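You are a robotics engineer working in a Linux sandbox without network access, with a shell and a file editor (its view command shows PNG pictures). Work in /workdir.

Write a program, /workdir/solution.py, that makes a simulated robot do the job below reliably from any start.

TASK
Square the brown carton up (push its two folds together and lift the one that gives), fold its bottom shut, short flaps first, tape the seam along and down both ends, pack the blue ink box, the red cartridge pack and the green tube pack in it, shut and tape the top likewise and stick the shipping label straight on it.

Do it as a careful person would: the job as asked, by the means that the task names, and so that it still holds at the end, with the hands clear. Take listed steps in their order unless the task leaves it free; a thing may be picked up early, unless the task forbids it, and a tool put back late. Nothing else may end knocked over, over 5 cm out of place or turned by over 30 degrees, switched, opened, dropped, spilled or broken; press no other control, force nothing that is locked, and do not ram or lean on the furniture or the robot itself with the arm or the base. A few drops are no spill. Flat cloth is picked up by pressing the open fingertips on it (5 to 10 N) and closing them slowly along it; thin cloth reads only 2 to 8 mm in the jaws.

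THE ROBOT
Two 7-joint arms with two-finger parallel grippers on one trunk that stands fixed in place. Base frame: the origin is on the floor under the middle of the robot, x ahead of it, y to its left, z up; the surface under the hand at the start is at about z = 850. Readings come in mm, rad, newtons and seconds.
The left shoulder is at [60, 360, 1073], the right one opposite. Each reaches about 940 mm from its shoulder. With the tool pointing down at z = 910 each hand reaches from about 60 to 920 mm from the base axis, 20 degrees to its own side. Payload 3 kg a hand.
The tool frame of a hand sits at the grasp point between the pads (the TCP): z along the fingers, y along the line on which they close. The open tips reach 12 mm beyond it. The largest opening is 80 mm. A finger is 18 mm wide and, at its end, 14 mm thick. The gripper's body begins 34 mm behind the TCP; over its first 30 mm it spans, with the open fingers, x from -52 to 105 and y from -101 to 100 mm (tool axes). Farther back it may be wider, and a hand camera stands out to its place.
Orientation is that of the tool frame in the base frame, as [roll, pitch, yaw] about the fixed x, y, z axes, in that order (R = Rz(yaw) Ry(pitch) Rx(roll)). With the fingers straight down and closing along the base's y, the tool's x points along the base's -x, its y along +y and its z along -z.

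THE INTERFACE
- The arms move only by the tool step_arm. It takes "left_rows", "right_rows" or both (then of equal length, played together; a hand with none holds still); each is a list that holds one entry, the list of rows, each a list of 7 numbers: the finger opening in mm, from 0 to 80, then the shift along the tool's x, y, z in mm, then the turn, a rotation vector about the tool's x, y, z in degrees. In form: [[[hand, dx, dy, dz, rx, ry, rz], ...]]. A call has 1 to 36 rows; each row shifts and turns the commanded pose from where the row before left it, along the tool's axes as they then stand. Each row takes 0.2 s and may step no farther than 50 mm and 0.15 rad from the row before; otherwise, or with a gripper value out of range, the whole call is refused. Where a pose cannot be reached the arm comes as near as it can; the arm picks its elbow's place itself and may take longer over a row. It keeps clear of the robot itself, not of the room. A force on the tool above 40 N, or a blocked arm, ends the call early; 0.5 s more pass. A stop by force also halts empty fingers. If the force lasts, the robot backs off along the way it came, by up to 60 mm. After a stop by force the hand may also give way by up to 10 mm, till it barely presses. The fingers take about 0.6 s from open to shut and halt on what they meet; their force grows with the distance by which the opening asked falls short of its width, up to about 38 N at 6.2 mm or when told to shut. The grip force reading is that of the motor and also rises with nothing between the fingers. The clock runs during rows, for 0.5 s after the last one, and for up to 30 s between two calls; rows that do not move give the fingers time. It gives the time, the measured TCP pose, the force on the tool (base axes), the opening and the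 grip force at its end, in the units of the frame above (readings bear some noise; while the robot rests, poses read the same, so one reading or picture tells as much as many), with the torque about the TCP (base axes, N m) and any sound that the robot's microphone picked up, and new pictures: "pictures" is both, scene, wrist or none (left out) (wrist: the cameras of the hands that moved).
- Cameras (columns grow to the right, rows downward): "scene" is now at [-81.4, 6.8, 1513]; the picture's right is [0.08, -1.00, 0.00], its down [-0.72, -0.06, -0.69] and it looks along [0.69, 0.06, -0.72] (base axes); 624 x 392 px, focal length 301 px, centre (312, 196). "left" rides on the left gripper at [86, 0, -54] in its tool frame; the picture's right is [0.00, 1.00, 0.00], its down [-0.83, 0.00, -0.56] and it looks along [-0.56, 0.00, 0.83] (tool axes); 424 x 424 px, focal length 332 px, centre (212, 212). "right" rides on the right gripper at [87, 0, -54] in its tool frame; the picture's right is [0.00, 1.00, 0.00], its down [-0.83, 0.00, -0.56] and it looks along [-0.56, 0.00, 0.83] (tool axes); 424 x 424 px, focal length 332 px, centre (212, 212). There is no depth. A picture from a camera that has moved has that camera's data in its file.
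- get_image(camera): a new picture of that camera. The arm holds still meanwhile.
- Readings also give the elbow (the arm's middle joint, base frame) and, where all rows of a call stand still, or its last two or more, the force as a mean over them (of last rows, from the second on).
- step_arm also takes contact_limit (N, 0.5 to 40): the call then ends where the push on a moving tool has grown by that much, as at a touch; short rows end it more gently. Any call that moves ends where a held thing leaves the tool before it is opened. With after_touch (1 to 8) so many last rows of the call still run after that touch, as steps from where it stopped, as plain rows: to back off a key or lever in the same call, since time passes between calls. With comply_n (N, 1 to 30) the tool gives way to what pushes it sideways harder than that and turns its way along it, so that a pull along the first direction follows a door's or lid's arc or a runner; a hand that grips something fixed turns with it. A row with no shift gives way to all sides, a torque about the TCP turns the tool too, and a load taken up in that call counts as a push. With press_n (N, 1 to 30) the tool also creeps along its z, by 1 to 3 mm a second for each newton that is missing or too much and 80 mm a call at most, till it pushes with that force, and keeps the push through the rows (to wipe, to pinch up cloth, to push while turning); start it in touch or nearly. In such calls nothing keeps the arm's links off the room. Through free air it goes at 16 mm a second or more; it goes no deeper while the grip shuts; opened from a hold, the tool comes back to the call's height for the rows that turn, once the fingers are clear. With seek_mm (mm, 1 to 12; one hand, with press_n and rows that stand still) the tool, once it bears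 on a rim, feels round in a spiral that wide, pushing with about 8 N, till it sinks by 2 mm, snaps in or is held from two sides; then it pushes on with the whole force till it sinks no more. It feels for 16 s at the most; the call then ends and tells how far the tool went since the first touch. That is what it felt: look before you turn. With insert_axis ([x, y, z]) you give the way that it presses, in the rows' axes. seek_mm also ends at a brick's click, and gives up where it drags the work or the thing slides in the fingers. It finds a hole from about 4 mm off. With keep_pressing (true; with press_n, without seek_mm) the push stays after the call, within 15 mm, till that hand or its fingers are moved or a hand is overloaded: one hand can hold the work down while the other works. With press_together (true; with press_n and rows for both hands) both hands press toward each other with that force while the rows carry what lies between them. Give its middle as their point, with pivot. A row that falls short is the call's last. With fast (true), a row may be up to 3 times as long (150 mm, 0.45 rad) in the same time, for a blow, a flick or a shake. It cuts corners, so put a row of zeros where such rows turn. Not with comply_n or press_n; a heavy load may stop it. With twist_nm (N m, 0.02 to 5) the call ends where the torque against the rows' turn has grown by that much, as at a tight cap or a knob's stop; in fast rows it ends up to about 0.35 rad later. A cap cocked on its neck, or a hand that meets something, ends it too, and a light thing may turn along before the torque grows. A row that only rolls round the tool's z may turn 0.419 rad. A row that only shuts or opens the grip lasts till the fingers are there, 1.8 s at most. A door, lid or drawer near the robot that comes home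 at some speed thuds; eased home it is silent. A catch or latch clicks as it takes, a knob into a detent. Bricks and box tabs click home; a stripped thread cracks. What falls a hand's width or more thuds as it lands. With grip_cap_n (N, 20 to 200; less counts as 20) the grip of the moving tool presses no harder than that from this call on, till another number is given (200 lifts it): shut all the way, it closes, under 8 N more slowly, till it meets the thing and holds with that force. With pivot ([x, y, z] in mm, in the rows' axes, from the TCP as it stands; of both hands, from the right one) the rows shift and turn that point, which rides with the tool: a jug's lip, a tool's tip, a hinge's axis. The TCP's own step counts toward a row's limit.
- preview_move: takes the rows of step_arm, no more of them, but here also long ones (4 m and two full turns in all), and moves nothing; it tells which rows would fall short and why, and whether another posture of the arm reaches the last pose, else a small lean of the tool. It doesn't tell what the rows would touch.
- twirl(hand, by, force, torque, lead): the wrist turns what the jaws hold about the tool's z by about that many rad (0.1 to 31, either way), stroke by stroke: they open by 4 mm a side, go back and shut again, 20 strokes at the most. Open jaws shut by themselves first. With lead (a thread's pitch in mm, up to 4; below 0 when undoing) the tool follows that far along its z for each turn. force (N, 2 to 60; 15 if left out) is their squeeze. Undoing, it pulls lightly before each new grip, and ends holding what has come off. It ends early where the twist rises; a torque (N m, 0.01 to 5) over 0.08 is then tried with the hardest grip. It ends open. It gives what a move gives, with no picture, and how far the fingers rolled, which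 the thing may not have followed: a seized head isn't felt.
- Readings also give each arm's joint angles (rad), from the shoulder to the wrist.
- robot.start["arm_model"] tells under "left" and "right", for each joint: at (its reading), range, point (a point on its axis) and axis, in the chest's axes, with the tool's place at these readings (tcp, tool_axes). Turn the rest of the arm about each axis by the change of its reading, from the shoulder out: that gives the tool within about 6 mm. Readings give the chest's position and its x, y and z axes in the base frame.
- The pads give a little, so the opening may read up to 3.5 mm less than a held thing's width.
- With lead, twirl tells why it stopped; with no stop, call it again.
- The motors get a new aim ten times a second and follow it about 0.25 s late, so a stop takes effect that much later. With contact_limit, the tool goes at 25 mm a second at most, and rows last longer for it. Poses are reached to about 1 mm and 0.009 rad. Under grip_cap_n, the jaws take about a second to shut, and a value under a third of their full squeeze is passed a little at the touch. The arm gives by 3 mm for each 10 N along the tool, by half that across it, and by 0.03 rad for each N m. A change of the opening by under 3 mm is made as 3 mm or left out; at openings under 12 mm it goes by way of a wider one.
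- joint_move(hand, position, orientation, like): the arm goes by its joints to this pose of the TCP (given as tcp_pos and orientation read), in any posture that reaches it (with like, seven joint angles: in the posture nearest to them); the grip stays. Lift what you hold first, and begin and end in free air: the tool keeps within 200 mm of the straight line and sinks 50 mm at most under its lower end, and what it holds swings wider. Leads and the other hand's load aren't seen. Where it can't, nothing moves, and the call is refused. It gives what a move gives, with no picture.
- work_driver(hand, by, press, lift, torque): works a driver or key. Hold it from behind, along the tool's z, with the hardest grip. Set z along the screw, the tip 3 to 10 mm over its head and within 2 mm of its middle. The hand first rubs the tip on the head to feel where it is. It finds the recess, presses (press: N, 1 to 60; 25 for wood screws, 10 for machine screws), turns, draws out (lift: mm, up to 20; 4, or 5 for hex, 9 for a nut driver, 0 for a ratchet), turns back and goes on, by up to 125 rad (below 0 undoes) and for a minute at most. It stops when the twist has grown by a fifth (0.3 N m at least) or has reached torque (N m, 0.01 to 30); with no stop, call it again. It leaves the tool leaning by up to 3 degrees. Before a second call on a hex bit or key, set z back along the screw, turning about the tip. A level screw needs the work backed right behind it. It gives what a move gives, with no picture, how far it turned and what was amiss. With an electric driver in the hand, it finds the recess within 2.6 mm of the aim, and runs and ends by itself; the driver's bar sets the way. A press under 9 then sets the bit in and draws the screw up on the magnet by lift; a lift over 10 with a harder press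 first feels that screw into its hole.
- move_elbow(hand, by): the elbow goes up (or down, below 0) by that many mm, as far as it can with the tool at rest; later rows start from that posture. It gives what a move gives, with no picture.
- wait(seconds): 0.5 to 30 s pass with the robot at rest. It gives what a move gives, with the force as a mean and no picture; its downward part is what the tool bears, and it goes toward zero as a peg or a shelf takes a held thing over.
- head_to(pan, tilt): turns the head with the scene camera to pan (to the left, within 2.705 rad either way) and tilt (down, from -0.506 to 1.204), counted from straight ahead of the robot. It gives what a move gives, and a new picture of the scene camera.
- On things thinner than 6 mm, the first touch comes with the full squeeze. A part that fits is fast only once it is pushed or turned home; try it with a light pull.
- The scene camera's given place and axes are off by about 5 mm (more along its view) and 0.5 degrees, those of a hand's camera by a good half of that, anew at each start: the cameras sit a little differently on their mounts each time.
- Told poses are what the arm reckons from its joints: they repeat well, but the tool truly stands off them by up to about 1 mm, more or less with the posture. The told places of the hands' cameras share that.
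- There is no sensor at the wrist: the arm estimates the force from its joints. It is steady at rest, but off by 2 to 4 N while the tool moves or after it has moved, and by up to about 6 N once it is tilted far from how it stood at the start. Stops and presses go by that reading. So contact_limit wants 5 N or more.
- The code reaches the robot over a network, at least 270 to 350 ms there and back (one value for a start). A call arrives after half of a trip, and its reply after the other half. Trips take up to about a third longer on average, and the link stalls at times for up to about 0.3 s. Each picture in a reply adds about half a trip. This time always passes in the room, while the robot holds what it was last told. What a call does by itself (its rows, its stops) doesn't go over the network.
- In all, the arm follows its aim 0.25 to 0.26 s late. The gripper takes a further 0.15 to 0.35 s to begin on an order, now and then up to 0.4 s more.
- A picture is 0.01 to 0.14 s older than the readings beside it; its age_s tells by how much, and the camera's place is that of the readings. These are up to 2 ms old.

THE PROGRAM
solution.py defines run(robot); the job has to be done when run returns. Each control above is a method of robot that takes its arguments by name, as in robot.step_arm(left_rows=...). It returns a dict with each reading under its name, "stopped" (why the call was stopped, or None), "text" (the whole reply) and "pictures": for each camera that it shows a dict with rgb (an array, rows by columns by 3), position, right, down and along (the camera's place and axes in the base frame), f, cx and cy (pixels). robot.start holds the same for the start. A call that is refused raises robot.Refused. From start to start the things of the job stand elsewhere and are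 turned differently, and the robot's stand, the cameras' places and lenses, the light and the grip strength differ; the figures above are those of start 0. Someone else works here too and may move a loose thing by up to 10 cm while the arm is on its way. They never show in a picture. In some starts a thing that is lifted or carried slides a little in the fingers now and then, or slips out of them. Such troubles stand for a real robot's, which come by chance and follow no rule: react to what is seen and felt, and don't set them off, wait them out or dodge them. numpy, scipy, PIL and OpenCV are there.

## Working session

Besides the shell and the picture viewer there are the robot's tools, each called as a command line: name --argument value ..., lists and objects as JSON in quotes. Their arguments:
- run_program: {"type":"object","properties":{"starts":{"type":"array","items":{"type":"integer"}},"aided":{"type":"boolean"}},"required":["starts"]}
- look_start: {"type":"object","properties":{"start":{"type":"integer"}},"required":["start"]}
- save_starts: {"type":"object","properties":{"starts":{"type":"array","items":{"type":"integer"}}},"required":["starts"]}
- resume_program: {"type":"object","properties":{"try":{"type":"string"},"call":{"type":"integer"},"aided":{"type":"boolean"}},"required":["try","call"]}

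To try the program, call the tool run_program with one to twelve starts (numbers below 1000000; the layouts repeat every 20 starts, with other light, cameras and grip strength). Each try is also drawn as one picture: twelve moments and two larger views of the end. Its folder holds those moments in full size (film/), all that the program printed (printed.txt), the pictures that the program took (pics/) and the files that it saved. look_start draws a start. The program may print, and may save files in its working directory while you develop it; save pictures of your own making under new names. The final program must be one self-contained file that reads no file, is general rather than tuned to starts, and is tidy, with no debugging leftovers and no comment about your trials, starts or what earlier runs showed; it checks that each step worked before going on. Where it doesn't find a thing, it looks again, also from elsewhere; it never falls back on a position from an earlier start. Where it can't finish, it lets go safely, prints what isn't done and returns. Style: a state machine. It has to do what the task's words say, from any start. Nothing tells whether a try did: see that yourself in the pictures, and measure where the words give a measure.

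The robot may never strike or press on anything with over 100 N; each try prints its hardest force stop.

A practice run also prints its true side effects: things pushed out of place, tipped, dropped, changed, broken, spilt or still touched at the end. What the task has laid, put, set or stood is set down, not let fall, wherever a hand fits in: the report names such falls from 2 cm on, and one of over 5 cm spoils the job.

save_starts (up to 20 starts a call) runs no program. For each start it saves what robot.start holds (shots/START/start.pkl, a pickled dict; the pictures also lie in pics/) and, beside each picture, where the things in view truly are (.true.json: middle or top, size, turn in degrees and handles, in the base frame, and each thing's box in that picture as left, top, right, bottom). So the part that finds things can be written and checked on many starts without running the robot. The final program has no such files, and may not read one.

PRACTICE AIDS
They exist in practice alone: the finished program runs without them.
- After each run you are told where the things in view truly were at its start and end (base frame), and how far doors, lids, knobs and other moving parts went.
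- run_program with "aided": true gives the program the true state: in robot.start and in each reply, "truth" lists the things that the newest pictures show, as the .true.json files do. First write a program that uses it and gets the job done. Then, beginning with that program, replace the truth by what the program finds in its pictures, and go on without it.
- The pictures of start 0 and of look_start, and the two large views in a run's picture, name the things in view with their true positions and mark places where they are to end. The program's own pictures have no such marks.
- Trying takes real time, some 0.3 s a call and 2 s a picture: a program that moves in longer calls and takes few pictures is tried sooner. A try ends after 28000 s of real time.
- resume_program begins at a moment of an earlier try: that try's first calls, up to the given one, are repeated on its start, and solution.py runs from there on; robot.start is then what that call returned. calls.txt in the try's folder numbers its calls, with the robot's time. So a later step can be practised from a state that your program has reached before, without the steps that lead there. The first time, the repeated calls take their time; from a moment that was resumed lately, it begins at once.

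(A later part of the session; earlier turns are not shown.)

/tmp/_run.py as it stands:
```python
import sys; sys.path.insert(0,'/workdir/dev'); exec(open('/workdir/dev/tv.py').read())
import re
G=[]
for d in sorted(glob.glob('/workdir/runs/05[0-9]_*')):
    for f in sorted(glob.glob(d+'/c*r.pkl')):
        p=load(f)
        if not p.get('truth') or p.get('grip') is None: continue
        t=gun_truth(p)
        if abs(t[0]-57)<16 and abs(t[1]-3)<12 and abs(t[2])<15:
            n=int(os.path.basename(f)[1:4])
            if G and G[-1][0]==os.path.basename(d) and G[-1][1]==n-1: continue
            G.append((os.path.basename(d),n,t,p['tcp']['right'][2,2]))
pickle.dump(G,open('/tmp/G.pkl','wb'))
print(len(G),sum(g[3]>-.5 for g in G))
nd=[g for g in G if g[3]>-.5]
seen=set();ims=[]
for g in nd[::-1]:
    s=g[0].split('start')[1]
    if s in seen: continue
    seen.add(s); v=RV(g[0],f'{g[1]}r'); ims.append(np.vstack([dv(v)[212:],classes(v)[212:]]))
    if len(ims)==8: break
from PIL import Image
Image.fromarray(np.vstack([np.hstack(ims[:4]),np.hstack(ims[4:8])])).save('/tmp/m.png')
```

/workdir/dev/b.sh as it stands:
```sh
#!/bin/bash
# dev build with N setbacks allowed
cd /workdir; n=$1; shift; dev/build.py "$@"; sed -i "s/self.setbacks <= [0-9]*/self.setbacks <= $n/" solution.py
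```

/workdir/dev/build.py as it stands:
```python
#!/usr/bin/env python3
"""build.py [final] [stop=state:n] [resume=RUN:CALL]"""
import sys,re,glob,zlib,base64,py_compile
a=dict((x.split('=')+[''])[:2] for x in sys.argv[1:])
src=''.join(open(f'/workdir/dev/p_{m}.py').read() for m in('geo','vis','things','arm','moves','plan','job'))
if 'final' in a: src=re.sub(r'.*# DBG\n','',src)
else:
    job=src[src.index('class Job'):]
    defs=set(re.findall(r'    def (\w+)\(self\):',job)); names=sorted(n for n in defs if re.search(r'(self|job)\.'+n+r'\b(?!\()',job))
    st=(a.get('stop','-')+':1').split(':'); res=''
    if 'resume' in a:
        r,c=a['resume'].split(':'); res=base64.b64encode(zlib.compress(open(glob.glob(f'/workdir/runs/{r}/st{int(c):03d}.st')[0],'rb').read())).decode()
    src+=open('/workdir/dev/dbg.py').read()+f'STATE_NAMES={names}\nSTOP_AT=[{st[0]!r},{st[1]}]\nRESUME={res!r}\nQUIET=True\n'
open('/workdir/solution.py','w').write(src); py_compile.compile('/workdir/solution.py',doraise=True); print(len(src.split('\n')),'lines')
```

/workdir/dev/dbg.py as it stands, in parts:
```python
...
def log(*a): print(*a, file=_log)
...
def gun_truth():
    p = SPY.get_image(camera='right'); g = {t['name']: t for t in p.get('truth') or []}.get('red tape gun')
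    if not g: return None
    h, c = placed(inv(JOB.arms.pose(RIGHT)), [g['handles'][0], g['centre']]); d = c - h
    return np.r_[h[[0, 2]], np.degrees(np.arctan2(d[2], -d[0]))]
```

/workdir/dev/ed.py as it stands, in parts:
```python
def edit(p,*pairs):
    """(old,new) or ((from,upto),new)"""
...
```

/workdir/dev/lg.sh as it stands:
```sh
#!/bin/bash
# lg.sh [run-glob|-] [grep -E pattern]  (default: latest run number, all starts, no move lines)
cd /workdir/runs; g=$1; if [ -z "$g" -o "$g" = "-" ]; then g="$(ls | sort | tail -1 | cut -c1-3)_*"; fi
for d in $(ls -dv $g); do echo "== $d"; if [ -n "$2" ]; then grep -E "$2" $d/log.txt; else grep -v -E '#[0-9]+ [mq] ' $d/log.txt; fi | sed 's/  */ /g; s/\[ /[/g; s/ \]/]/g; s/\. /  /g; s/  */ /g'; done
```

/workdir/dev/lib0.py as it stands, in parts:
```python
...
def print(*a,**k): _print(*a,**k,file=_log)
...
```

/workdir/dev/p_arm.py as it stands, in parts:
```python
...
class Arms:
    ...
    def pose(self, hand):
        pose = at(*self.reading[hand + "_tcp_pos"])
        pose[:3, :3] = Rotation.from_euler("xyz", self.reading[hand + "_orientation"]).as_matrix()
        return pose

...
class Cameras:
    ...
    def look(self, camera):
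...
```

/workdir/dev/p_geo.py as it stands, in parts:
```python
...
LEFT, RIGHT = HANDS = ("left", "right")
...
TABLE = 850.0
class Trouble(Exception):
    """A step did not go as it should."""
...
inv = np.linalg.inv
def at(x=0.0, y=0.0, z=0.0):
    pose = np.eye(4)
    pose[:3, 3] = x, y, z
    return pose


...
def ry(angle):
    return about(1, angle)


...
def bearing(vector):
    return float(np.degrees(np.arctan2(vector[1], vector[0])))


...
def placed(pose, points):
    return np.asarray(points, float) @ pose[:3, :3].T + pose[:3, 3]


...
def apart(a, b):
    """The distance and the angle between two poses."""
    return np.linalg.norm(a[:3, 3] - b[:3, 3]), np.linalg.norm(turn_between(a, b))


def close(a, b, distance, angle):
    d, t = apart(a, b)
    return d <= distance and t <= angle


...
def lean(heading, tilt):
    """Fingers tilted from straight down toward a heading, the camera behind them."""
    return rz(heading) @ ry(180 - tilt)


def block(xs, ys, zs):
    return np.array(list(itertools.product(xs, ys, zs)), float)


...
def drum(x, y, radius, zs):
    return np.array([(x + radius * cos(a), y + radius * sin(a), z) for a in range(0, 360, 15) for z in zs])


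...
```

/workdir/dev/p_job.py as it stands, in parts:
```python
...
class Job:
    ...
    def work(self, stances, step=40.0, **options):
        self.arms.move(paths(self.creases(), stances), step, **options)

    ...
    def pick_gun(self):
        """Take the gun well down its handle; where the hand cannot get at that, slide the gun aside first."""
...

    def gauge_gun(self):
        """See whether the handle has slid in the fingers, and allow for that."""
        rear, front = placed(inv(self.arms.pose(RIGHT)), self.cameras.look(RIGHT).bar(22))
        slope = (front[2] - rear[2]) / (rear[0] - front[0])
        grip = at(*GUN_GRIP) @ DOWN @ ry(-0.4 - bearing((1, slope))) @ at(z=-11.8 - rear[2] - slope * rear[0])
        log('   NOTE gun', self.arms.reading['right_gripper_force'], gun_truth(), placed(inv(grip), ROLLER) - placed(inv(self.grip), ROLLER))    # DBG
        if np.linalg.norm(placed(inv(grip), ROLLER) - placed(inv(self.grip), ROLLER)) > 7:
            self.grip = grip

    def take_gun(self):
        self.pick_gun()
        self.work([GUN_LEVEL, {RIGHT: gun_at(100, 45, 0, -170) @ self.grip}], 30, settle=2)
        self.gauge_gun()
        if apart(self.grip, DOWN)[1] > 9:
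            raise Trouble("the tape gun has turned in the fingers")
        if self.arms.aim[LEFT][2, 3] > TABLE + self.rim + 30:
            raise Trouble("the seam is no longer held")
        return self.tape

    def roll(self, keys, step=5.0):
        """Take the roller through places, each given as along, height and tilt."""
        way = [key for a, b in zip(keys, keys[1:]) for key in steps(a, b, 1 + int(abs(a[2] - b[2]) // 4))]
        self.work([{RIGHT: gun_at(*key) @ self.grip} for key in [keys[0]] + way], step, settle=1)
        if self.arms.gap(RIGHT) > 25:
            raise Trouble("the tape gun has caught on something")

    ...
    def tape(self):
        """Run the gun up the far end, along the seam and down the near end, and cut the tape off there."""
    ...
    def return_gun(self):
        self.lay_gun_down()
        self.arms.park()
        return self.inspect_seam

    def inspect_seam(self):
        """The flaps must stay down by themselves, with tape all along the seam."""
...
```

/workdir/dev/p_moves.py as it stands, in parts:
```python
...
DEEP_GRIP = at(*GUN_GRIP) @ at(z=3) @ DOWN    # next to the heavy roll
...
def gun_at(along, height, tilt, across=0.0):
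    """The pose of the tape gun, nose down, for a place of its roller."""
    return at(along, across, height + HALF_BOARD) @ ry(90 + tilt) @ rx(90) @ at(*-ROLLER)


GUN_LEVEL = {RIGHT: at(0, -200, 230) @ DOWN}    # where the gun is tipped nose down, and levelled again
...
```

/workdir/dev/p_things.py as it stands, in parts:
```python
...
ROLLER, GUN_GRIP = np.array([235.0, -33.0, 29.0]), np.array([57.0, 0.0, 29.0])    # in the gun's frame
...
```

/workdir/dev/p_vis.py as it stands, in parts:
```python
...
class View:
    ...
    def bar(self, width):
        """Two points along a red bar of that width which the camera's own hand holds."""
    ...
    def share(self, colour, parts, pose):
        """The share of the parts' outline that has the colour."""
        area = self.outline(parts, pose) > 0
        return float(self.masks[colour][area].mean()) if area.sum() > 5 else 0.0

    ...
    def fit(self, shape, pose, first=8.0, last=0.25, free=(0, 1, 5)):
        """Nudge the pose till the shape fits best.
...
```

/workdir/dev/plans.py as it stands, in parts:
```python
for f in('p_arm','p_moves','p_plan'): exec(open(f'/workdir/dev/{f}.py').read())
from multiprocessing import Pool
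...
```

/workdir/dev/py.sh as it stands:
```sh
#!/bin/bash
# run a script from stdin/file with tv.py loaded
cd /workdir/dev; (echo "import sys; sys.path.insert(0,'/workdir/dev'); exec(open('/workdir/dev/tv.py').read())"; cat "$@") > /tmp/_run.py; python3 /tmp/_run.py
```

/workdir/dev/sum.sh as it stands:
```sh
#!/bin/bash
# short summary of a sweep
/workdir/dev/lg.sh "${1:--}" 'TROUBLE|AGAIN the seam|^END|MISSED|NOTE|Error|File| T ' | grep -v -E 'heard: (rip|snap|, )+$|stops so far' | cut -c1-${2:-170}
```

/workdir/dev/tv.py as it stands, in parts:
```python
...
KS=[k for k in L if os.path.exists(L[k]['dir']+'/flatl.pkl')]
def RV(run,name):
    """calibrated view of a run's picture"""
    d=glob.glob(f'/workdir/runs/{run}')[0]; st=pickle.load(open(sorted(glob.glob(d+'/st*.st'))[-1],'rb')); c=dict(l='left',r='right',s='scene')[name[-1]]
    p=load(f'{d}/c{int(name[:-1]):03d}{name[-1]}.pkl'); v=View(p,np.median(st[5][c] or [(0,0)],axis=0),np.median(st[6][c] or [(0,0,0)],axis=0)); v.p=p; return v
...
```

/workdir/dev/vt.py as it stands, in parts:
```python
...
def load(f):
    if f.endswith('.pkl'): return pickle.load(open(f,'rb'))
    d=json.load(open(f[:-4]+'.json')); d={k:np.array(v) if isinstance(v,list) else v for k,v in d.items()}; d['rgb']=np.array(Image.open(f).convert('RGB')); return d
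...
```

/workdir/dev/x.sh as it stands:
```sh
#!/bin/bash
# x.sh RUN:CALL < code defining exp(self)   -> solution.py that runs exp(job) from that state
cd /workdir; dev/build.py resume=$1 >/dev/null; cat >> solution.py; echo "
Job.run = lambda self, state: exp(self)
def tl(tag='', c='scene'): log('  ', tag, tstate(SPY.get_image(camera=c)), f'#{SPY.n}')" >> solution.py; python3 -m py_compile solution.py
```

View /tmp/m.png

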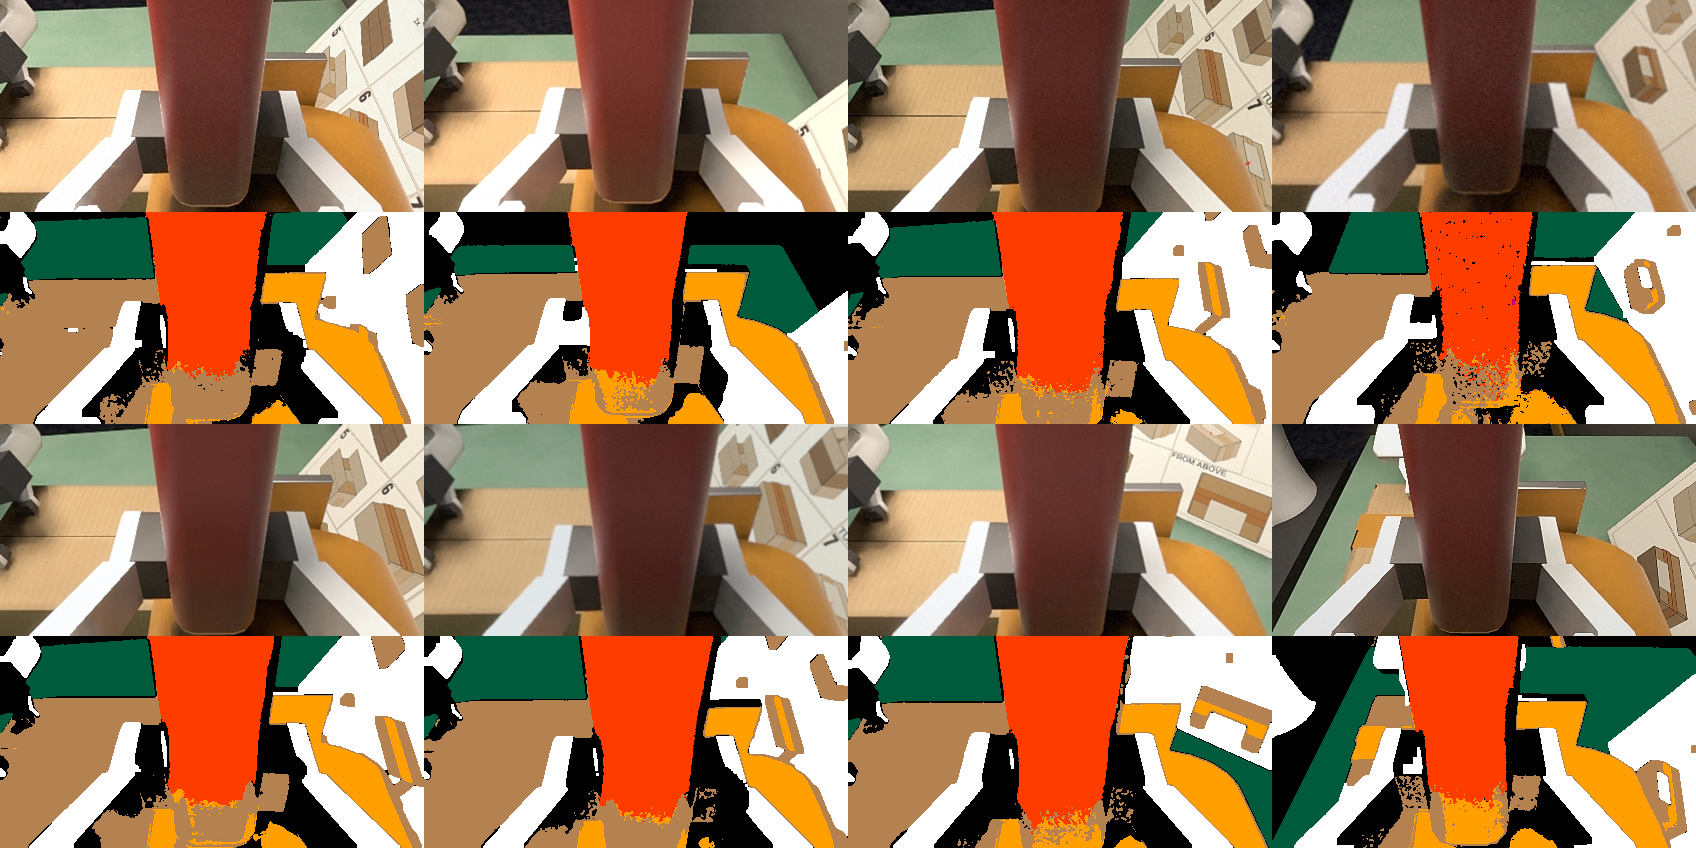

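```bash
cd /workdir && cat > /tmp/g2.py <<'E'
from PIL import Image
ims=[]
for k in KS[:2]:
    p=load(L[k]['dir']+'/gun.pkl'); ims.append(cv2.resize((255*(p['rgb']/255.)**.7).astype(np.uint8),None,fx=1.5,fy=1.5))
Image.fromarray(np.hstack(ims)).save('/tmp/m.png')
p=load(L[KS[0]]['dir']+'/gun.pkl'); print([t for t in p['truth'] if 'gun' in t['name']])
E
dev/py.sh /tmp/g2.py; ls runs/056_start56/*.png runs/050_start41/*.png runs/056_start40/*.png | xargs -n1 basename | tr '\n' ' '
```

```text
[{'name': 'red tape gun', 'centre': [837.0, -170.0, 879.0], 'size': [307.0, 125.0, 58.0], 'yaw': 54.0, 'tilt': 0, 'foot_top_z': [850.0, 908.0], 'handles': [[797.0, -256.0, 879.0]]}]
c005s.png c007l.png c008r.png c014l.png c015r.png c017l.png c018r.png c020l.png c021r.png c026r.png c032l.png c033r.png c042l.png c043r.png c058r.png c062r.png c068r.png c069r.png c071s.png c076s.png c078r.png c082s.png c084s.png film.png c005s.png c007l.png c008r.png c014l.png c015r.png c017l.png c018r.png c024l.png c025r.png c027l.png c028r.png c030l.png c031r.png c036r.png c042l.png c043r.png c052l.png c053r.png c068r.png c072r.png c079r.png c085r.png c086r.png c118r.png c119r.png c124r.png c131r.png c137l.png c138r.png c139r.png c141l.png c142r.png c143s.png c146l.png c147r.png c158l.png c159r.png c164l.png c165r.png c171l.png c175l.png c178l.png c191l.png c193l.png c197l.png c200l.png c205l.png c207l.png c211l.png c214l.png c219l.png c223l.png c224r.png c229l.png c230r.png c241l.png c242r.png c257r.png c261r.png c268r.png c274s.png c279s.png c281r.png c283s.png c287s.png c289r.png c291s.png c295s.png c297r.png c299s.png film.png c004s.png c006l.png c007r.png c013l.png c014r.png c016l.png c017r.png c019l.png c020r.png c025r.png c031l.png c032r.png c041l.png c042r.png c057r.png c061r.png c067r.png c068r.png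 c101r.png c102r.png c104s.png c109s.png c111r.png c115s.png c117r.png c121s.png c123r.png c127s.png c129r.png c133s.png c134s.png c136s.png c138r.png c142s.png c144r.png c148s.png c150r.png c154s.png c156r.png c160s.png c161s.png c163s.png c165r.png c169s.png c171r.png c175s.png c177r.png c181s.png c183r.png c187s.png c188s.png film.png 
```

View /tmp/m.png

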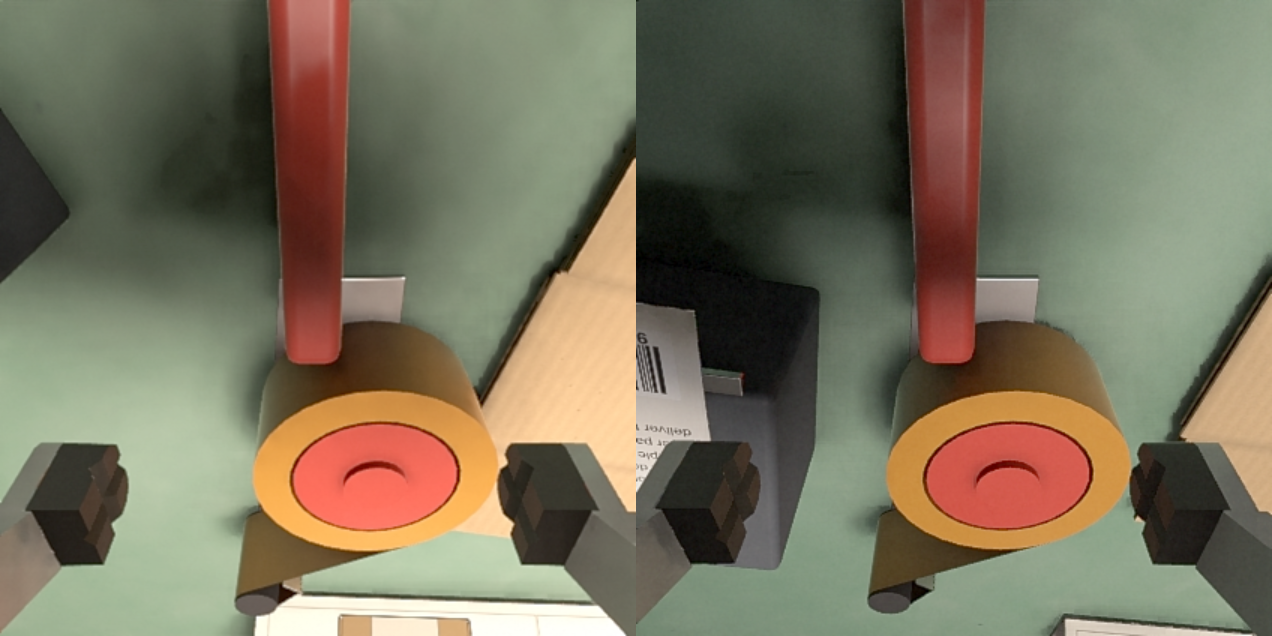

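```bash
cd /workdir && cat > /tmp/g3.py <<'E'
G=pickle.load(open('/tmp/G.pkl','rb'))
DOWN=lean(0,0); DEEP=at(*GUN_GRIP)@at(z=3)@DOWN
SH={'plate':[("tape",[block((52,80),(14,37),(3,))])],'both':[("tape",[block((52,80),(14,37),(3,)),drum(126,25,54,(5,53))])],'roll':[("tape",[drum(126,25,54,(5,53))])]}
E={k:[] for k in SH}
for g in G:
    if g[3]<-.5: continue
    v=RV(g[0],f'{g[1]}r'); T=v.p['tcp']['right']; t=g[2]
    grip=at(*GUN_GRIP)@DOWN@ry(0)@at(z=-3)
    if abs(t[2])>3: print('rot',g); continue
    o=[]
    for k,s in SH.items():
        f=v.fit(s,T@inv(grip),8,free=(0,)); u=(inv(f)@T)[0,3]; E[k].append(u-t[0]); o.append(u-t[0])
    if abs(t[0]-57)>3 or max(abs(o[i]-np.median(E[k])) for i,k in enumerate(SH))>2.5: print(g[0],g[1],t,np.array(o))
for k in E: print(k,np.median(E[k]),np.std(E[k]),np.min(E[k]),np.max(E[k]))
E
dev/py.sh /tmp/g3.py
```

```text
050_start45 110 [57.4  3.6 -0.3] [-6.7 -5.7 16.1]
050_start45 246 [57.7  3.9 -0. ] [-6.  -6.2 16.3]
050_start45 287 [56.7  2.9  0.1] [ -7.5  -8.2 -10. ]
050_start56 109 [58.3  3.   0.1] [ -5.6 -76.8 -55.6]
053_start46 67 [57.6  2.3  0.6] [-5.6 -5.1 16.7]
053_start46 257 [57.8  3.6  0.4] [-4.5 -4.3 18. ]
053_start46 303 [58.1  3.   0.7] [-4.6 -4.8  5.9]
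055_start49 67 [57.1  2.8  0.4] [-4.6 -4.6 17.7]
056_start44 76 [58.5  2.7  0.5] [-3.7 -1.5 -1.5]
056_start44 336 [58.3  3.6  0.5] [-4.1 -1.8 -1.8]
056_start44 370 [57.7  3.8  0.3] [-3.  -1.5 -1.5]
056_start49 67 [58.3  4.5  0.1] [-3.3 -3.1 19.2]
rot ('057_start40', 85, array([58. , -5.2,  6.5]), np.float64(-0.002480906389985771))
plate -4.99174401875166 0.845199986693884 -7.4894697861302575 -2.9500366653237506
both -4.547714520603904 9.107737803446007 -76.81754574593924 -1.450036665323978
roll -4.300288325960537 9.387932866606965 -55.56754574593913 19.190707722606703
```

```bash
cd /workdir && cat > /tmp/g3.py <<'E'
G=pickle.load(open('/tmp/G.pkl','rb'))
DOWN=lean(0,0); DEEP=at(*GUN_GRIP)@at(z=3)@DOWN
E=[];R={0:[],1:[]}
for g in G:
    v=RV(g[0],f'{g[1]}r'); T=v.p['tcp']['right']; t=g[2]
    rear, front = placed(inv(T), v.bar(22))
    slope = (front[2] - rear[2]) / (rear[0] - front[0])
    R[int(g[3]>-.5)].append((-bearing((1,slope)),t[2],rear[2]+slope*rear[0]))
    if g[3]<-.5: continue
    strip=[block((57,62),(28,35),(3,))]
    gun=T@inv(DEEP)
    sh=np.array([v.share('tape',strip,gun@at(s)) for s in range(-11,25)])
    d=sh[5:]-sh[:-5]; s=int(np.argmax(d))-6
    E.append((57-s-t[0],d.max()))
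E=np.array(E); print(np.median(E,0),E.std(0),E.min(0),E.max(0))
for k in R:
    a=np.array(R[k]); print(k,a[abs(a[:,1])>3]); a=a[abs(a[:,1])<3]; print(np.median(a,0),a.std(0),a.min(0),a.max(0))
E
dev/py.sh /tmp/g3.py
```

```text
[0.4 0.9] [1. 0.] [-2.7  0.8] [2.3 0.9]
0 [[-6.4  6.  -9.4]]
[-0.3  0.2 -6.5] [0.5 0.4 0.5] [-1.1 -0.9 -7.8] [ 0.7  0.8 -5.6]
1 [[-7.   6.5 -8.8]]
[-0.4  0.1 -7.1] [0.7 0.3 1. ] [-2.8 -0.7 -9.1] [ 1.3  0.7 -4.8]
```

```bash
cd /workdir && python3 - <<'E'
import sys; sys.path.insert(0,'/workdir/dev'); from ed import edit
edit('p_job.py',(('    def gauge_gun(self):','        if self.arms.aim[LEFT][2, 3] > TABLE'),'''    def gauge_droop(self, doubt):
        """See whether the gun has turned in the fingers; allow for that if it moves the roller beyond doubt."""
        rear, front = placed(inv(self.arms.pose(RIGHT)), self.cameras.look(RIGHT).bar(22))
        slope = (front[2] - rear[2]) / (rear[0] - front[0])
        grip = (at(self.grip[0, 3], 0, GUN_GRIP[2]) @ DOWN @ ry(0.3 - bearing((1, slope)))
                @ at(z=-9.6 - rear[2] - slope * rear[0]))
        log('   NOTE gun', self.arms.reading['right_gripper_force'], gun_truth(), placed(inv(grip), ROLLER) - placed(inv(self.grip), ROLLER))    # DBG
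        if np.linalg.norm(placed(inv(grip), ROLLER) - placed(inv(self.grip), ROLLER)) > doubt:
            self.grip = grip

    def gauge_slide(self):
        """Allow for how far the hanging gun has slid down, seen by the edge of the plate that mirrors its roll."""
        view, gun = self.cameras.latest[RIGHT], self.arms.pose(RIGHT) @ inv(self.grip)
        mirrored = np.array([view.share("tape", [block((57, 62), (28, 35), (3,))], gun @ at(shift)) for shift in range(-11, 25)])
        slid = np.argmax(mirrored[5:] - mirrored[:-5]) - 6
        log('   NOTE slid', slid, (mirrored[5:] - mirrored[:-5]).max().round(2))    # DBG
        if abs(slid) > 3:
            self.grip = at(-slid) @ self.grip

    def take_gun(self):
        self.pick_gun()
        self.work([GUN_LEVEL], 30, settle=2)
        self.gauge_droop(6)
        self.work([{RIGHT: gun_at(100, 45, 0, -170) @ self.grip}], 30, settle=2)
        self.gauge_droop(12)
        self.gauge_slide()
        if not close(self.grip, DEEP_GRIP, 16, 9):
            raise Trouble("the tape gun has slid in the fingers")
'''),('''        self.gauge_gun()
        rest''','''        self.gauge_droop(6)
        rest'''))
E
grep -n "def take_gun" -A14 dev/p_job.py; dev/lg.sh '058_start5[234]' '^[A-Z_]+ #' | tr '\n' ';' | cut -c1-2500; dev/lg.sh '059*' '^[A-Z_]+ #|label grip'; dev/lg.sh '060*' '^[A-Z_]+ #|label grip'
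```

```text
222:    def take_gun(self):
223-        self.pick_gun()
224-        self.work([GUN_LEVEL], 30, settle=2)
225-        self.gauge_droop(6)
226-        self.work([{RIGHT: gun_at(100, 45, 0, -170) @ self.grip}], 30, settle=2)
227-        self.gauge_droop(12)
228-        self.gauge_slide()
229-        if not close(self.grip, DEEP_GRIP, 16, 9):
230-            raise Trouble("the tape gun has slid in the fingers")
231-        if self.arms.aim[LEFT][2, 3] > TABLE + self.rim + 30:
232-            raise Trouble("the seam is no longer held")
233-        return self.tape
234-
235-    def roll(self, keys, step=5.0):
236-        """Take the roller through places, each given as along, height and tilt."""
== 058_start52;LOOK_AROUND #0 t0;MAKE_ROOM #6 t8;SQUARE_UP #19 t35;SET_FOR_TAPING #31 t76;FOLD_SHORT_FLAPS #39 t98;FOLD_LONG_FLAPS #48 t124;TAKE_GUN #59 t159;TAPE #77 t196;RETURN_GUN #107 t273;INSPECT_SEAM #126 t312;TURN_OVER #134 t327;SPREAD_FLAPS #146 t363;TAKE_PACK #159 t390;STOW_PACK #165 t404;LOOK_INSIDE #182 t447;TAKE_PACK #184 t449;STOW_PACK #190 t465;LOOK_INSIDE #199 t494;TAKE_PACK #201 t496;STOW_PACK #207 t512;LOOK_INSIDE #216 t539;RAISE_FLAPS #218 t541;SET_FOR_TAPING #226 t560;FOLD_SHORT_FLAPS #234 t579;FOLD_LONG_FLAPS #245 t607;TAKE_GUN #256 t642;TAPE #274 t680;RETURN_GUN #302 t753;INSPECT_SEAM #321 t792;PEEL_LABEL #329 t807;STICK_LABEL #344 t839;PRESS_LABEL #351 t867;END #361 t894;== 058_start53;LOOK_AROUND #0 t0;MAKE_ROOM #5 t8;SQUARE_UP #18 t34;SET_FOR_TAPING #30 t76;FOLD_SHORT_FLAPS #38 t97;FOLD_LONG_FLAPS #47 t123;TAKE_GUN #58 t157;TAPE #76 t193;RETURN_GUN #108 t271;INSPECT_SEAM #127 t308;TURN_OVER #135 t322;SPREAD_FLAPS #147 t355;TAKE_PACK #160 t380;STOW_PACK #166 t394;LOOK_INSIDE #183 t436;TAKE_PACK #185 t438;STOW_PACK #191 t453;LOOK_INSIDE #200 t480;TAKE_PACK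 #202 t483;STOW_PACK #208 t498;LOOK_INSIDE #217 t524;RAISE_FLAPS #219 t526;SET_FOR_TAPING #227 t544;FOLD_SHORT_FLAPS #235 t562;FOLD_LONG_FLAPS #246 t590;TAKE_GUN #257 t624;TAPE #275 t661;RECOVER #288 t684;INSPECT_SEAM #310 t725;FOLD_LONG_FLAPS #318 t742;TAKE_GUN #327 t772;TAPE #345 t809;RETURN_GUN #375 t883;INSPECT_SEAM #394 t920;PEEL_LABEL #402 t935;STICK_LABEL #417 t966;PRESS_LABEL #424 t993;END #434 t1018;== 058_start54;LOOK_AROUND #0 t0;MAKE_ROOM #5 t6;SQUARE_UP #15 t29;SET_FOR_TAPING #27 t70;FOLD_SHORT_FLAPS #35 t92;FOLD_LONG_FLAPS #44 t118;TAKE_GUN #55 t153;TAPE #73 t190;RETURN_GUN #102 t264;INSPECT_SEAM #112 t286;TURN_OVER #120 t302;SPREAD_FLAPS #132 t337;TAKE_PACK #145 t363;STOW_PACK #151 t379;LOOK_INSIDE #168 t422;TAKE_PACK #170 t424;STOW_PACK #176 t440;LOOK_INSIDE #185 t470;TAKE_PACK #187 t472;STOW_PACK #193 t488;LOOK_INSIDE #202 t516;RAISE_FLAPS #204 t518;SET_FOR_TAPING #212 t537;FOLD_SHORT_FLAPS #220 t556;FOLD_LONG_FLAPS #231 t585;TAKE_GUN #242 t620;TAPE #253 t643;RETURN_GUN #284 t720;INSPECT_SEAM #294 t743;PEEL_LABEL #302 t758;STICK_LABEL #317 t791;RECOVER #319 t797;RECOVER #321 t799;RECOVER #323 t801;RECOVER #325 t803;GIVE_UP #327 t805;END #328 t807;
== 059_start54
END #320 t800
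== 060_start52
END #346 t848
```

```bash
cd /workdir
dev/x.sh 058_start54:55 <<'E'
def exp(self):
    global DEEP_GRIP
    D = DEEP_GRIP; DEEP_GRIP = at(-13) @ D
    self.pick_gun(); self.grip = DEEP_GRIP = D
    self.work([GUN_LEVEL], 30, settle=2)
    self.gauge_droop(6)
    self.work([{RIGHT: gun_at(100, 45, 0, -170) @ self.grip}], 30, settle=2)
    self.gauge_droop(12)
    self.gauge_slide()
    log('   NOTE', placed(inv(self.grip), (0,0,29)), apart(self.grip, D))
    self.tape(); self.return_gun(); self.inspect_seam()
E
```

```text
(no output)
```

resume_program --try "058_start54" --call 55 --aided true

```text
start 54: the program ran to its end; ended at 304 s after 68 calls; force stops 0; side effects: none; picture: runs/061_start54/film.png
truly, at the start (base frame, mm): brown carton middle [462.0, -25.0, 852.0], turned -96.0 degrees; blue ink box middle [445.0, 307.0, 872.0], turned 39.0 degrees; brown carton inside top [415.0, -21.0, 928.0], turned -96.0 degrees; red cartridge pack middle [620.0, 259.0, 867.0], turned 12.0 degrees; green tube pack middle [447.0, 171.0, 863.0], turned 22.0 degrees; shipping label middle [433.0, -588.0, 925.0], turned -94.0 degrees; brown carton back top flap middle [537.0, -184.0, 861.0], turned to 0.0 degrees (shut 90.0, open 0.0); red tape gun middle [514.0, -392.0, 879.0], turned 21.0 degrees; brown carton left wall middle [465.0, 10.0, 858.0], turned to 2.0 degrees (shut 90.0, open 0.0); brown carton left top flap middle [552.0, 1.0, 858.0], turned to 0.0 degrees (shut 90.0, open 0.0); brown carton left bottom flap middle [378.0, 18.0, 858.0], turned to 0.0 degrees (shut 90.0, open 0.0); carton leaflet middle [840.0, -8.0, 983.0], turned -94.0 degrees; brown carton back wall middle [447.0, -175.0, 861.0], turned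 to 178.0 degrees (shut 90.0, open 0.0); brown carton front top flap middle [552.0, -35.0, 852.0], turned to 0.0 degrees (shut 90.0, open 0.0); brown carton front bottom flap middle [371.0, -16.0, 852.0], turned to 0.0 degrees (shut 90.0, open 0.0); brown carton back bottom flap middle [356.0, -165.0, 861.0], turned to 0.0 degrees (shut 90.0, open 0.0)
truly, at the end (base frame, mm): brown carton middle [553.0, 97.0, 979.0], turned 173.0 degrees; blue ink box middle [445.0, 307.0, 872.0], turned 39.0 degrees; brown carton inside top [544.0, 21.0, 1026.0], turned 173.0 degrees; red cartridge pack middle [620.0, 259.0, 867.0], turned 12.0 degrees; green tube pack middle [447.0, 171.0, 863.0], turned 22.0 degrees; shipping label middle [433.0, -588.0, 925.0], turned -94.0 degrees; brown carton front bottom flap middle [549.0, 59.0, 1032.0], turned to 90.1 degrees (shut 90.0, open 0.0); brown carton back bottom flap middle [540.0, -18.0, 1032.0], turned to 90.0 degrees (shut 90.0, open 0.0); brown carton back wall middle [535.0, -56.0, 979.0], turned to 89.9 degrees (shut 90.0, open 0.0); brown carton right bottom flap middle [471.0, 30.0, 1028.0], turned to 89.8 degrees (shut 90.0, open 0.0); brown carton left bottom flap middle [617.0, 11.0, 1028.0], turned to 89.8 degrees (shut 90.0, open 0.0); brown carton right wall middle [433.0, 34.0, 979.0], turned to 90.1 degrees (shut 90.0, open 0.0); brown carton left wall middle [655.0, 7.0, 979.0], turned to 90.1 degrees (shut 90.0, open 0.0); brown carton front top flap middle [553.0, 96.0, 888.0], turned to 0.9 degrees (shut 90.0, open 0.0); brown carton back top flap middle [535.0, -55.0, 888.0], turned to 0.9 degrees (shut 90.0, open 0.0); red tape gun middle [504.0, -373.0, 879.0], turned 23.0 degrees
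truly, parts that move: brown carton back top flap turns from 90 (shut) to 0 (open) degrees: 0 at the start, -0.3 to 1.6 on the way, 0.9 at the end; brown carton left wall turns from 90 (shut) to 0 (open) degrees: 2 at the start, 2 to 126.7 on the way, 90.1 at the end; brown carton left top flap turns from 90 (shut) to 0 (open) degrees: 0 at the start, 0 to 0 on the way, 0 at the end; brown carton left bottom flap turns from 90 (shut) to 0 (open) degrees: 0 at the start, 0 to 90 on the way, 89.8 at the end; brown carton back wall turns from 90 (shut) to 0 (open) degrees: 178 at the start, 53.3 to 178 on the way, 89.9 at the end; brown carton front top flap turns from 90 (shut) to 0 (open) degrees: 0 at the start, -0.4 to 0.9 on the way, 0.9 at the end; brown carton front bottom flap turns from 90 (shut) to 0 (open) degrees: 0 at the start, 0 to 90.2 on the way, 90.1 at the end; brown carton back bottom flap turns from 90 (shut) to 0 (open) degrees: 0 at the start, 0 to 90.3 on the way, 90 at the end
```

```bash
cd /workdir && dev/sum.sh; dev/b.sh 4 resume=058_start54:302
```

```text
== 061_start54
 NOTE gun 32.2 [44.9 2.6 0.4] [0 0 -1.9]
 NOTE gun 31.7 [43.3 3.1 0.3] [0 0 0.3]
 NOTE slid 14 0.27
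 NOTE [43 0 3.] (np.float64(14.0), np.float64(0.0))
 NOTE heard [118 -44][118 -14][98 13.5][-120 -17][-120 -44] 13 0
 NOTE gun 32.1 [42.8 3.1 0.] [0 0 0.4]
END #123 t304
1514 lines
```

resume_program --try "058_start54" --call 302 --aided true

```text
start 54: the program ran to its end; ended at 865 s after 49 calls; force stops 0; side effects: ord label is still touched; picture: runs/062_start54/film.png
truly, at the start (base frame, mm): brown carton middle [462.0, -25.0, 852.0], turned -96.0 degrees; blue ink box middle [445.0, 307.0, 872.0], turned 39.0 degrees; brown carton inside top [415.0, -21.0, 928.0], turned -96.0 degrees; red cartridge pack middle [620.0, 259.0, 867.0], turned 12.0 degrees; green tube pack middle [447.0, 171.0, 863.0], turned 22.0 degrees; shipping label middle [433.0, -588.0, 925.0], turned -94.0 degrees; brown carton back top flap middle [537.0, -184.0, 861.0], turned to 0.0 degrees (shut 90.0, open 0.0); red tape gun middle [514.0, -392.0, 879.0], turned 21.0 degrees; brown carton left wall middle [465.0, 10.0, 858.0], turned to 2.0 degrees (shut 90.0, open 0.0); brown carton left top flap middle [552.0, 1.0, 858.0], turned to 0.0 degrees (shut 90.0, open 0.0); brown carton left bottom flap middle [378.0, 18.0, 858.0], turned to 0.0 degrees (shut 90.0, open 0.0); carton leaflet middle [840.0, -8.0, 983.0], turned -94.0 degrees; brown carton back wall middle [447.0, -175.0, 861.0], turned to 178.0 degrees (shut 90.0, open 0.0); brown carton front top flap middle [552.0, -35.0, 852.0], turned to 0.0 degrees (shut 90.0, open 0.0); brown carton front bottom flap middle [371.0, -16.0, 852.0], turned to 0.0 degrees (shut 90.0, open 0.0); brown carton back bottom flap middle [356.0, -165.0, 861.0], turned to 0.0 degrees (shut 90.0, open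 0.0)
truly, at the end (base frame, mm): brown carton middle [531.0, 126.0, 905.0], turned -8.0 degrees; shipping label middle [399.0, -469.0, 1153.0], turned 0.0 degrees; red tape gun middle [511.0, -378.0, 879.0], turned 23.0 degrees; label feeder middle [459.0, -590.0, 887.0], turned -94.0 degrees; brown carton front top flap middle [526.0, 89.0, 958.0], turned to 90.2 degrees (shut 90.0, open 0.0); brown carton left top flap middle [447.0, 60.0, 954.0], turned to 89.9 degrees (shut 90.0, open 0.0)
truly, parts that move: brown carton back top flap turns from 90 (shut) to 0 (open) degrees: 0 at the start, -70.2 to 90.3 on the way, 90 at the end; brown carton left wall turns from 90 (shut) to 0 (open) degrees: 2 at the start, 2 to 90.2 on the way, 90.1 at the end; brown carton left top flap turns from 90 (shut) to 0 (open) degrees: 0 at the start, -2.2 to 101.5 on the way, 89.9 at the end; brown carton left bottom flap turns from 90 (shut) to 0 (open) degrees: 0 at the start, 0 to 90 on the way, 89.7 at the end; brown carton back wall turns from 90 (shut) to 0 (open) degrees: 178 at the start, 89.8 to 178 on the way, 89.9 at the end; brown carton front top flap turns from 90 (shut) to 0 (open) degrees: 0 at the start, 0 to 90.2 on the way, 90.2 at the end; brown carton front bottom flap turns from 90 (shut) to 0 (open) degrees: 0 at the start, 0 to 90.3 on the way, 90 at the end; brown carton back bottom flap turns from 90 (shut) to 0 (open) degrees: 0 at the start, 0 to 90.3 on the way, 90 at the end
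Could not yet stick the label on: joint_move was refused: it found no way there; nothing moved.
Could not yet stick the label on: the label is not in its place.
Could not yet stick the label on: a pose is out of reach.
Could not yet stick the label on: the label is not in its place.
Could not yet stick the label on: a pose is out of reach.
Not done: stick the label on.
```

```bash
cd /workdir && dev/lg.sh - | cut -c1-150; dev/b.sh 4 resume=058_start52:329
```

```text
== 062_start54
PEEL_LABEL #302 t758
 #305 sight carton [519.6 48.3 -8.1] err [-0.9 -2.2 -0.6] fit [100 100] 90 ftf=90 btf=90 bw=90 rtf=90 ltf=90 rw=90 lw=90 bbf=90 rbf=90 
 #309 sight shipping label [431.8 -587.2 -3.5] err [-1.2 0.8 0.5] fit [72] 0.0 
 label grip (30, 1) [-0.22, -0.61, -0.79, 2.8, 0.75, 0.89, -0.06] [0.77, -0.27, -0.08, 2.43, -1.03, 0.15, -3.15]
TROUBLE peel_label joint_move was refused: it found no way there; nothing moved
 S ftf=90 ltf=90 
AGAIN joint_move was refused: it found no way there; nothing moved
RECOVER #318 t792
PRESS_LABEL #322 t798
AGAIN the label is not in its place
PEEL_LABEL #325 t807
 #328 sight carton [519.3 49.3 -7.7] err [-1.2 -1.2 -0.2] fit [99 88] 90 btf=90 ftf=90 bw=90 rtf=90 ltf=90 rw=90 lw=90 
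 #333 T right hand out of reach, approached as far as the arm can: row 13 (row 13: the arm is stretched; short by 14.0 mm and 0.0 rad)
TROUBLE peel_label a pose is out of reach
 S ftf=90 ltf=90 
AGAIN a pose is out of reach
RECOVER #334 t828
PRESS_LABEL #338 t835
AGAIN the label is not in its place
PEEL_LABEL #341 t842
 #344 sight carton [519.2 49.2 -7.] err [-1.3 -1.3 0.5] fit [100 84] 90 btf=90 ftf=90 bw=90 rtf=90 ltf=90 rw=90 lw=90 bbf=90 fbf=90 
 #347 T right hand out of reach, approached as far as the arm can: row 22 (row 22: the arm is stretched; short by 20.0 mm and 0.0 rad)
TROUBLE peel_label a pose is out of reach
 S ftf=90 ltf=90 
AGAIN a pose is out of reach
GIVE_UP #348 t859
END #350 t865
1514 lines
```

resume_program --try "058_start52" --call 329 --aided true

```text
start 52: the program ran to its end; ended at 918 s after 40 calls; force stops 0; side effects: none; picture: runs/063_start52/film.png
truly, at the start (base frame, mm): brown carton middle [500.0, -25.0, 852.0], turned -90.0 degrees; blue ink box middle [440.0, 300.0, 872.0], turned -11.0 degrees; brown carton inside top [453.0, -25.0, 928.0], turned -90.0 degrees; red cartridge pack middle [509.0, 170.0, 867.0], turned 177.0 degrees; green tube pack middle [624.0, 317.0, 863.0], turned -31.0 degrees; shipping label middle [525.0, -540.0, 925.0], turned -90.0 degrees; brown carton back top flap middle [591.0, -175.0, 861.0], turned to 0.0 degrees (shut 90.0, open 0.0); red tape gun middle [519.0, -401.0, 879.0], turned 10.0 degrees; brown carton back wall middle [500.0, -175.0, 861.0], turned to 178.0 degrees (shut 90.0, open 0.0); brown carton left wall middle [500.0, 10.0, 858.0], turned to 2.0 degrees (shut 90.0, open 0.0); brown carton left top flap middle [587.0, 10.0, 858.0], turned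 to 0.0 degrees (shut 90.0, open 0.0); brown carton left bottom flap middle [413.0, 10.0, 858.0], turned to 0.0 degrees (shut 90.0, open 0.0); brown carton back bottom flap middle [409.0, -175.0, 861.0], turned to 0.0 degrees (shut 90.0, open 0.0); brown carton front top flap middle [591.0, -25.0, 852.0], turned to 0.0 degrees (shut 90.0, open 0.0); carton leaflet middle [869.0, -70.0, 983.0], turned -90.0 degrees; label feeder middle [551.0, -540.0, 887.0], turned -90.0 degrees
truly, at the end (base frame, mm): brown carton middle [548.0, 117.0, 905.0], turned -7.0 degrees; shipping label middle [536.0, 14.0, 960.0], turned -97.0 degrees; red tape gun middle [519.0, -398.0, 879.0], turned 12.0 degrees; label feeder middle [551.0, -540.0, 887.0], turned -90.0 degrees; brown carton front top flap middle [543.0, 80.0, 958.0], turned to 90.1 degrees (shut 90.0, open 0.0)
truly, parts that move: brown carton back top flap turns from 90 (shut) to 0 (open) degrees: 0 at the start, -72.3 to 90.3 on the way, 89.9 at the end; brown carton back wall turns from 90 (shut) to 0 (open) degrees: 178 at the start, 53.1 to 178 on the way, 90.9 at the end; brown carton left wall turns from 90 (shut) to 0 (open) degrees: 2 at the start, 2 to 126.9 on the way, 89.1 at the end; brown carton left top flap turns from 90 (shut) to 0 (open) degrees: 0 at the start, -3.1 to 101 on the way, 89.8 at the end; brown carton left bottom flap turns from 90 (shut) to 0 (open) degrees: 0 at the start, 0 to 90 on the way, 89.7 at the end; brown carton back bottom flap turns from 90 (shut) to 0 (open) degrees: 0 at the start, 0 to 90.3 on the way, 90 at the end; brown carton front top flap turns from 90 (shut) to 0 (open) degrees: 0 at the start, -71.7 to 90.3 on the way, 90.1 at the end; brown carton front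 bottom flap turns from 90 (shut) to 0 (open) degrees: 0 at the start, 0 to 90.3 on the way, 90 at the end
The job is done.
```

```bash
cd /workdir && dev/lg.sh - | cut -c1-150
```

```text
== 063_start52
PEEL_LABEL #329 t807
 #332 sight carton [539.5 39.2 -6.9] err [-0 -1.8 0.3] fit [100 100] 90 ftf=90 btf=90 bw=91 ltf=90 rtf=90 lw=89 rw=89 fbf=90 bbf=90 
 #336 sight shipping label [523.7 -539.1 0.1] err [-1.3 0.9 0.1] fit [73] 0.0 
 label grip (0, 1) [0.53, -0.68, -0.81, 2.79, 1.51, -0.19, -0.4] [0.82, -0.18, 0.05, 2.2, -0.89, 0.85, -3.2]
STICK_LABEL #345 t848
PRESS_LABEL #358 t892
END #369 t918
```

```bash
cd /workdir && dev/lg.sh '062*' '#31[0-9] |#32[01] ' | cut -c1-150;  dev/lg.sh '063*' '#3(3[7-9]|4[0-9]|5[0-8]) ' | cut -c1-130; dev/lg.sh '059*' . | cut -c1-150
```

```text
== 062_start54
 #310 m r[425.3 -576.8 1130.2] F[-1.9 1.1 1.1] g79.8
 #310 q r[-0.39, -0.42, -0.13, 2.34, -0.06, 1.22, 0.05]
 #311 m r[357.4 -582.9 1029.3] F[1.8 -2.9 2.5] g79.8
 #311 q r[-0.23, -0.6, -0.78, 2.79, 0.76, 0.9, -0.06]
 #312 m r[356.7 -582.8 931.8] F[0.1 -2 3.3] g39.9
 #312 q r[0.04, -0.31, -1.05, 2.79, 1.05, 0.85, -0.46]
 #313 m r[390.3 -584.5 944.5] F[0.2 -1.2 1.7] g39.9
 #313 q r[0.11, -0.27, -1.03, 2.73, 1.12, 0.86, -0.43]
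 #314 m r[389.9 -585.2 946.4] F[-1.5 -3.7 7.5] g0.3
 #314 q r[0.1, -0.27, -1.03, 2.73, 1.12, 0.86, -0.44]
 #315 m r[416.6 -586.6 1010.5] F[0.5 -1.5 1.4] g0.3
 #315 q r[0.04, -0.42, -0.88, 2.69, 0.97, 0.81, -0.17]
 #316 m r[416.1 -586.8 1070.5] F[0.6 -2.8 -0.7] g0.3
 #316 q r[-0.08, -0.55, -0.75, 2.66, 0.83, 0.86, 0.04]
RECOVER #318 t792
 #319 m r[416 -586.6 1151.3] F[1.5 -2 2.4] g0.3
 #319 q r[-0.17, -0.65, -0.64, 2.57, 0.72, 0.97, 0.26]
 #320 m r[419.7 -429.8 1200.] F[-1.1 -0.7 -0.3] g0.3
 #320 q r[-0.18, -0.61, -0.0, 2.32, -0.0, 1.43, -0.19]
== 063_start52
 #337 m r[526.6 -538.4 1129.3] F[0.3 -1.6 -0.3] g79.9
 #337 q r[-0.22, -0.18, -0.13, 2.12, -0.03, 1.2, 0.02]
 #338 m r[447.9 -539.5 1030.] F[-0.6 -0.5 -1.4] g79.9
 #338 q r[0.5, -0.68, -0.79, 2.82, 1.38, -0.18, -0.27]
 #339 m r[449.5 -539 931.9] F[-3.9 -0.3 -0.9] g39.9
 #339 q r[0.99, -0.86, -1.53, 2.96, 0.45, -0.57, 0.23]
 #340 m r[481.9 -539.2 944.] F[-1.9 -0.2 -0.3] g39.9
 #340 q r[1.08, -0.74, -1.55, 2.89, 0.37, -0.52, 0.4]
 #341 m r[482.5 -539.1 947.4] F[-1.6 1.6 9.5] g0.3
 #341 q r[1.07, -0.75, -1.55, 2.89, 0.36, -0.53, 0.4]
 #342 m r[508.9 -539 1009.] F[-3.9 -1.3 -1.] g0.3
 #342 q r[0.86, -0.59, -1.22, 2.81, 0.5, -0.32, 0.49]
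 #343 m r[508.9 -538.8 1068.9] F[-2.3 -0.4 0.6] g0.3
 #343 q r[0.46, -0.53, -0.79, 2.78, 0.57, -0.1, 0.56]
 #345 m r[480.8 21 1161.7] F[-1.7 -0.5 0.3] g0.3
 #345 q r[0.84, -0.18, 0.03, 2.2, -0.9, 0.86, -3.19]
STICK_LABEL #345 t848
 #346 m l[622.8 164.1 1042.2] F[1.5 -0.4 0.1] g50.2
 #346 q l[0.33, 0.23, -0.26, 1.98, 1.09, 1.28, -2.15]
 #347 m r[500.7 18.8 1092.7] F[-2.8 -0.7 0.9] g0.3
 #347 q r[0.8, -0.07, 0.01, 2.24, -1.02, 0.73, -3.06]
 #348 m r[521.7 16.2 1053.9] F[-1.8 -0.6 2.5] g0.3
 #348 q r[0.77, 0.02, -0.0, 2.23, -1.11, 0.66, -2.98]
 #349 m r[491.4 20 985.8] F[-2.6 0.5 4.6] g0.3
 #349 q r[0.79, 0.09, 0.02, 2.3, -1.28, 0.63, -2.74]
 #350 m l[603.7 16.1 992.] F[1.5 0.4 0.5] g50.2
 #350 q l[0.47, 0.34, -0.1, 1.96, 1.25, 1.03, -2.13]
 #351 m l[604.5 16.4 975.3] F[0.3 0.2 9.4] g50.2
 #351 q l[0.46, 0.37, -0.1, 1.96, 1.27, 1.02, -2.16]
 #352 m r[496.9 19.5 989.6] F[-2.2 -0.6 -0.1] g16.2
 #352 q r[0.78, 0.09, 0.02, 2.29, -1.27, 0.63, -2.77]
 #353 m r[450.5 24.9 1027.9] F[-1.6 1.1 -0.9] g16.2
 #353 q r[0.82, -0.05, 0.07, 2.36, -1.15, 0.71, -2.83]
 #354 m l[622 165.5 1042.8] F[1.3 -1.5 -0.4] g50.2
 #354 q l[0.28, 0.23, -0.21, 1.99, 1.08, 1.28, -2.15]
 #355 m l[621.6 165.7 1151.3] F[2.2 -0.9 -0.5] g50.2
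 #355 q l[0.27, 0.11, -0.21, 1.88, 1.0, 1.39, -1.96]
 #356 m r[450.7 25.4 1151.2] F[-2.8 1.6 -0.2] g16.2
 #356 q r[0.84, -0.22, 0.08, 2.26, -0.9, 0.86, -3.15]
 #357 m l[419.7 430.3 1200.6] F[0.1 -2.2 -0.7] g50.2
 #357 q l[-0.2, -0.61, 0.0, 2.32, 0.0, 1.44, -0.2]
 #358 m r[420.2 -429.8 1200.3] F[-1 0.6 0.3] g16.2
 #358 q r[-0.17, -0.61, -0.02, 2.32, -0.01, 1.43, -0.18]
PRESS_LABEL #358 t892
== 059_start54
NO down here joint_move was refused: it found no way there; nothing moved
NO carton joint_move was refused: it found no way there; nothing moved
NO park same joint_move was refused: it found no way there; nothing moved
 #320 m r[490.9 -129.7 1088.9] F[2.3 -2.2 3.3] g0.3
 #320 q r[-0.86, -0.37, 1.51, 2.13, 2.68, -0.53, -0.34]
NO backed joint_move was refused: it found no way there; nothing moved
END #320 t800
```

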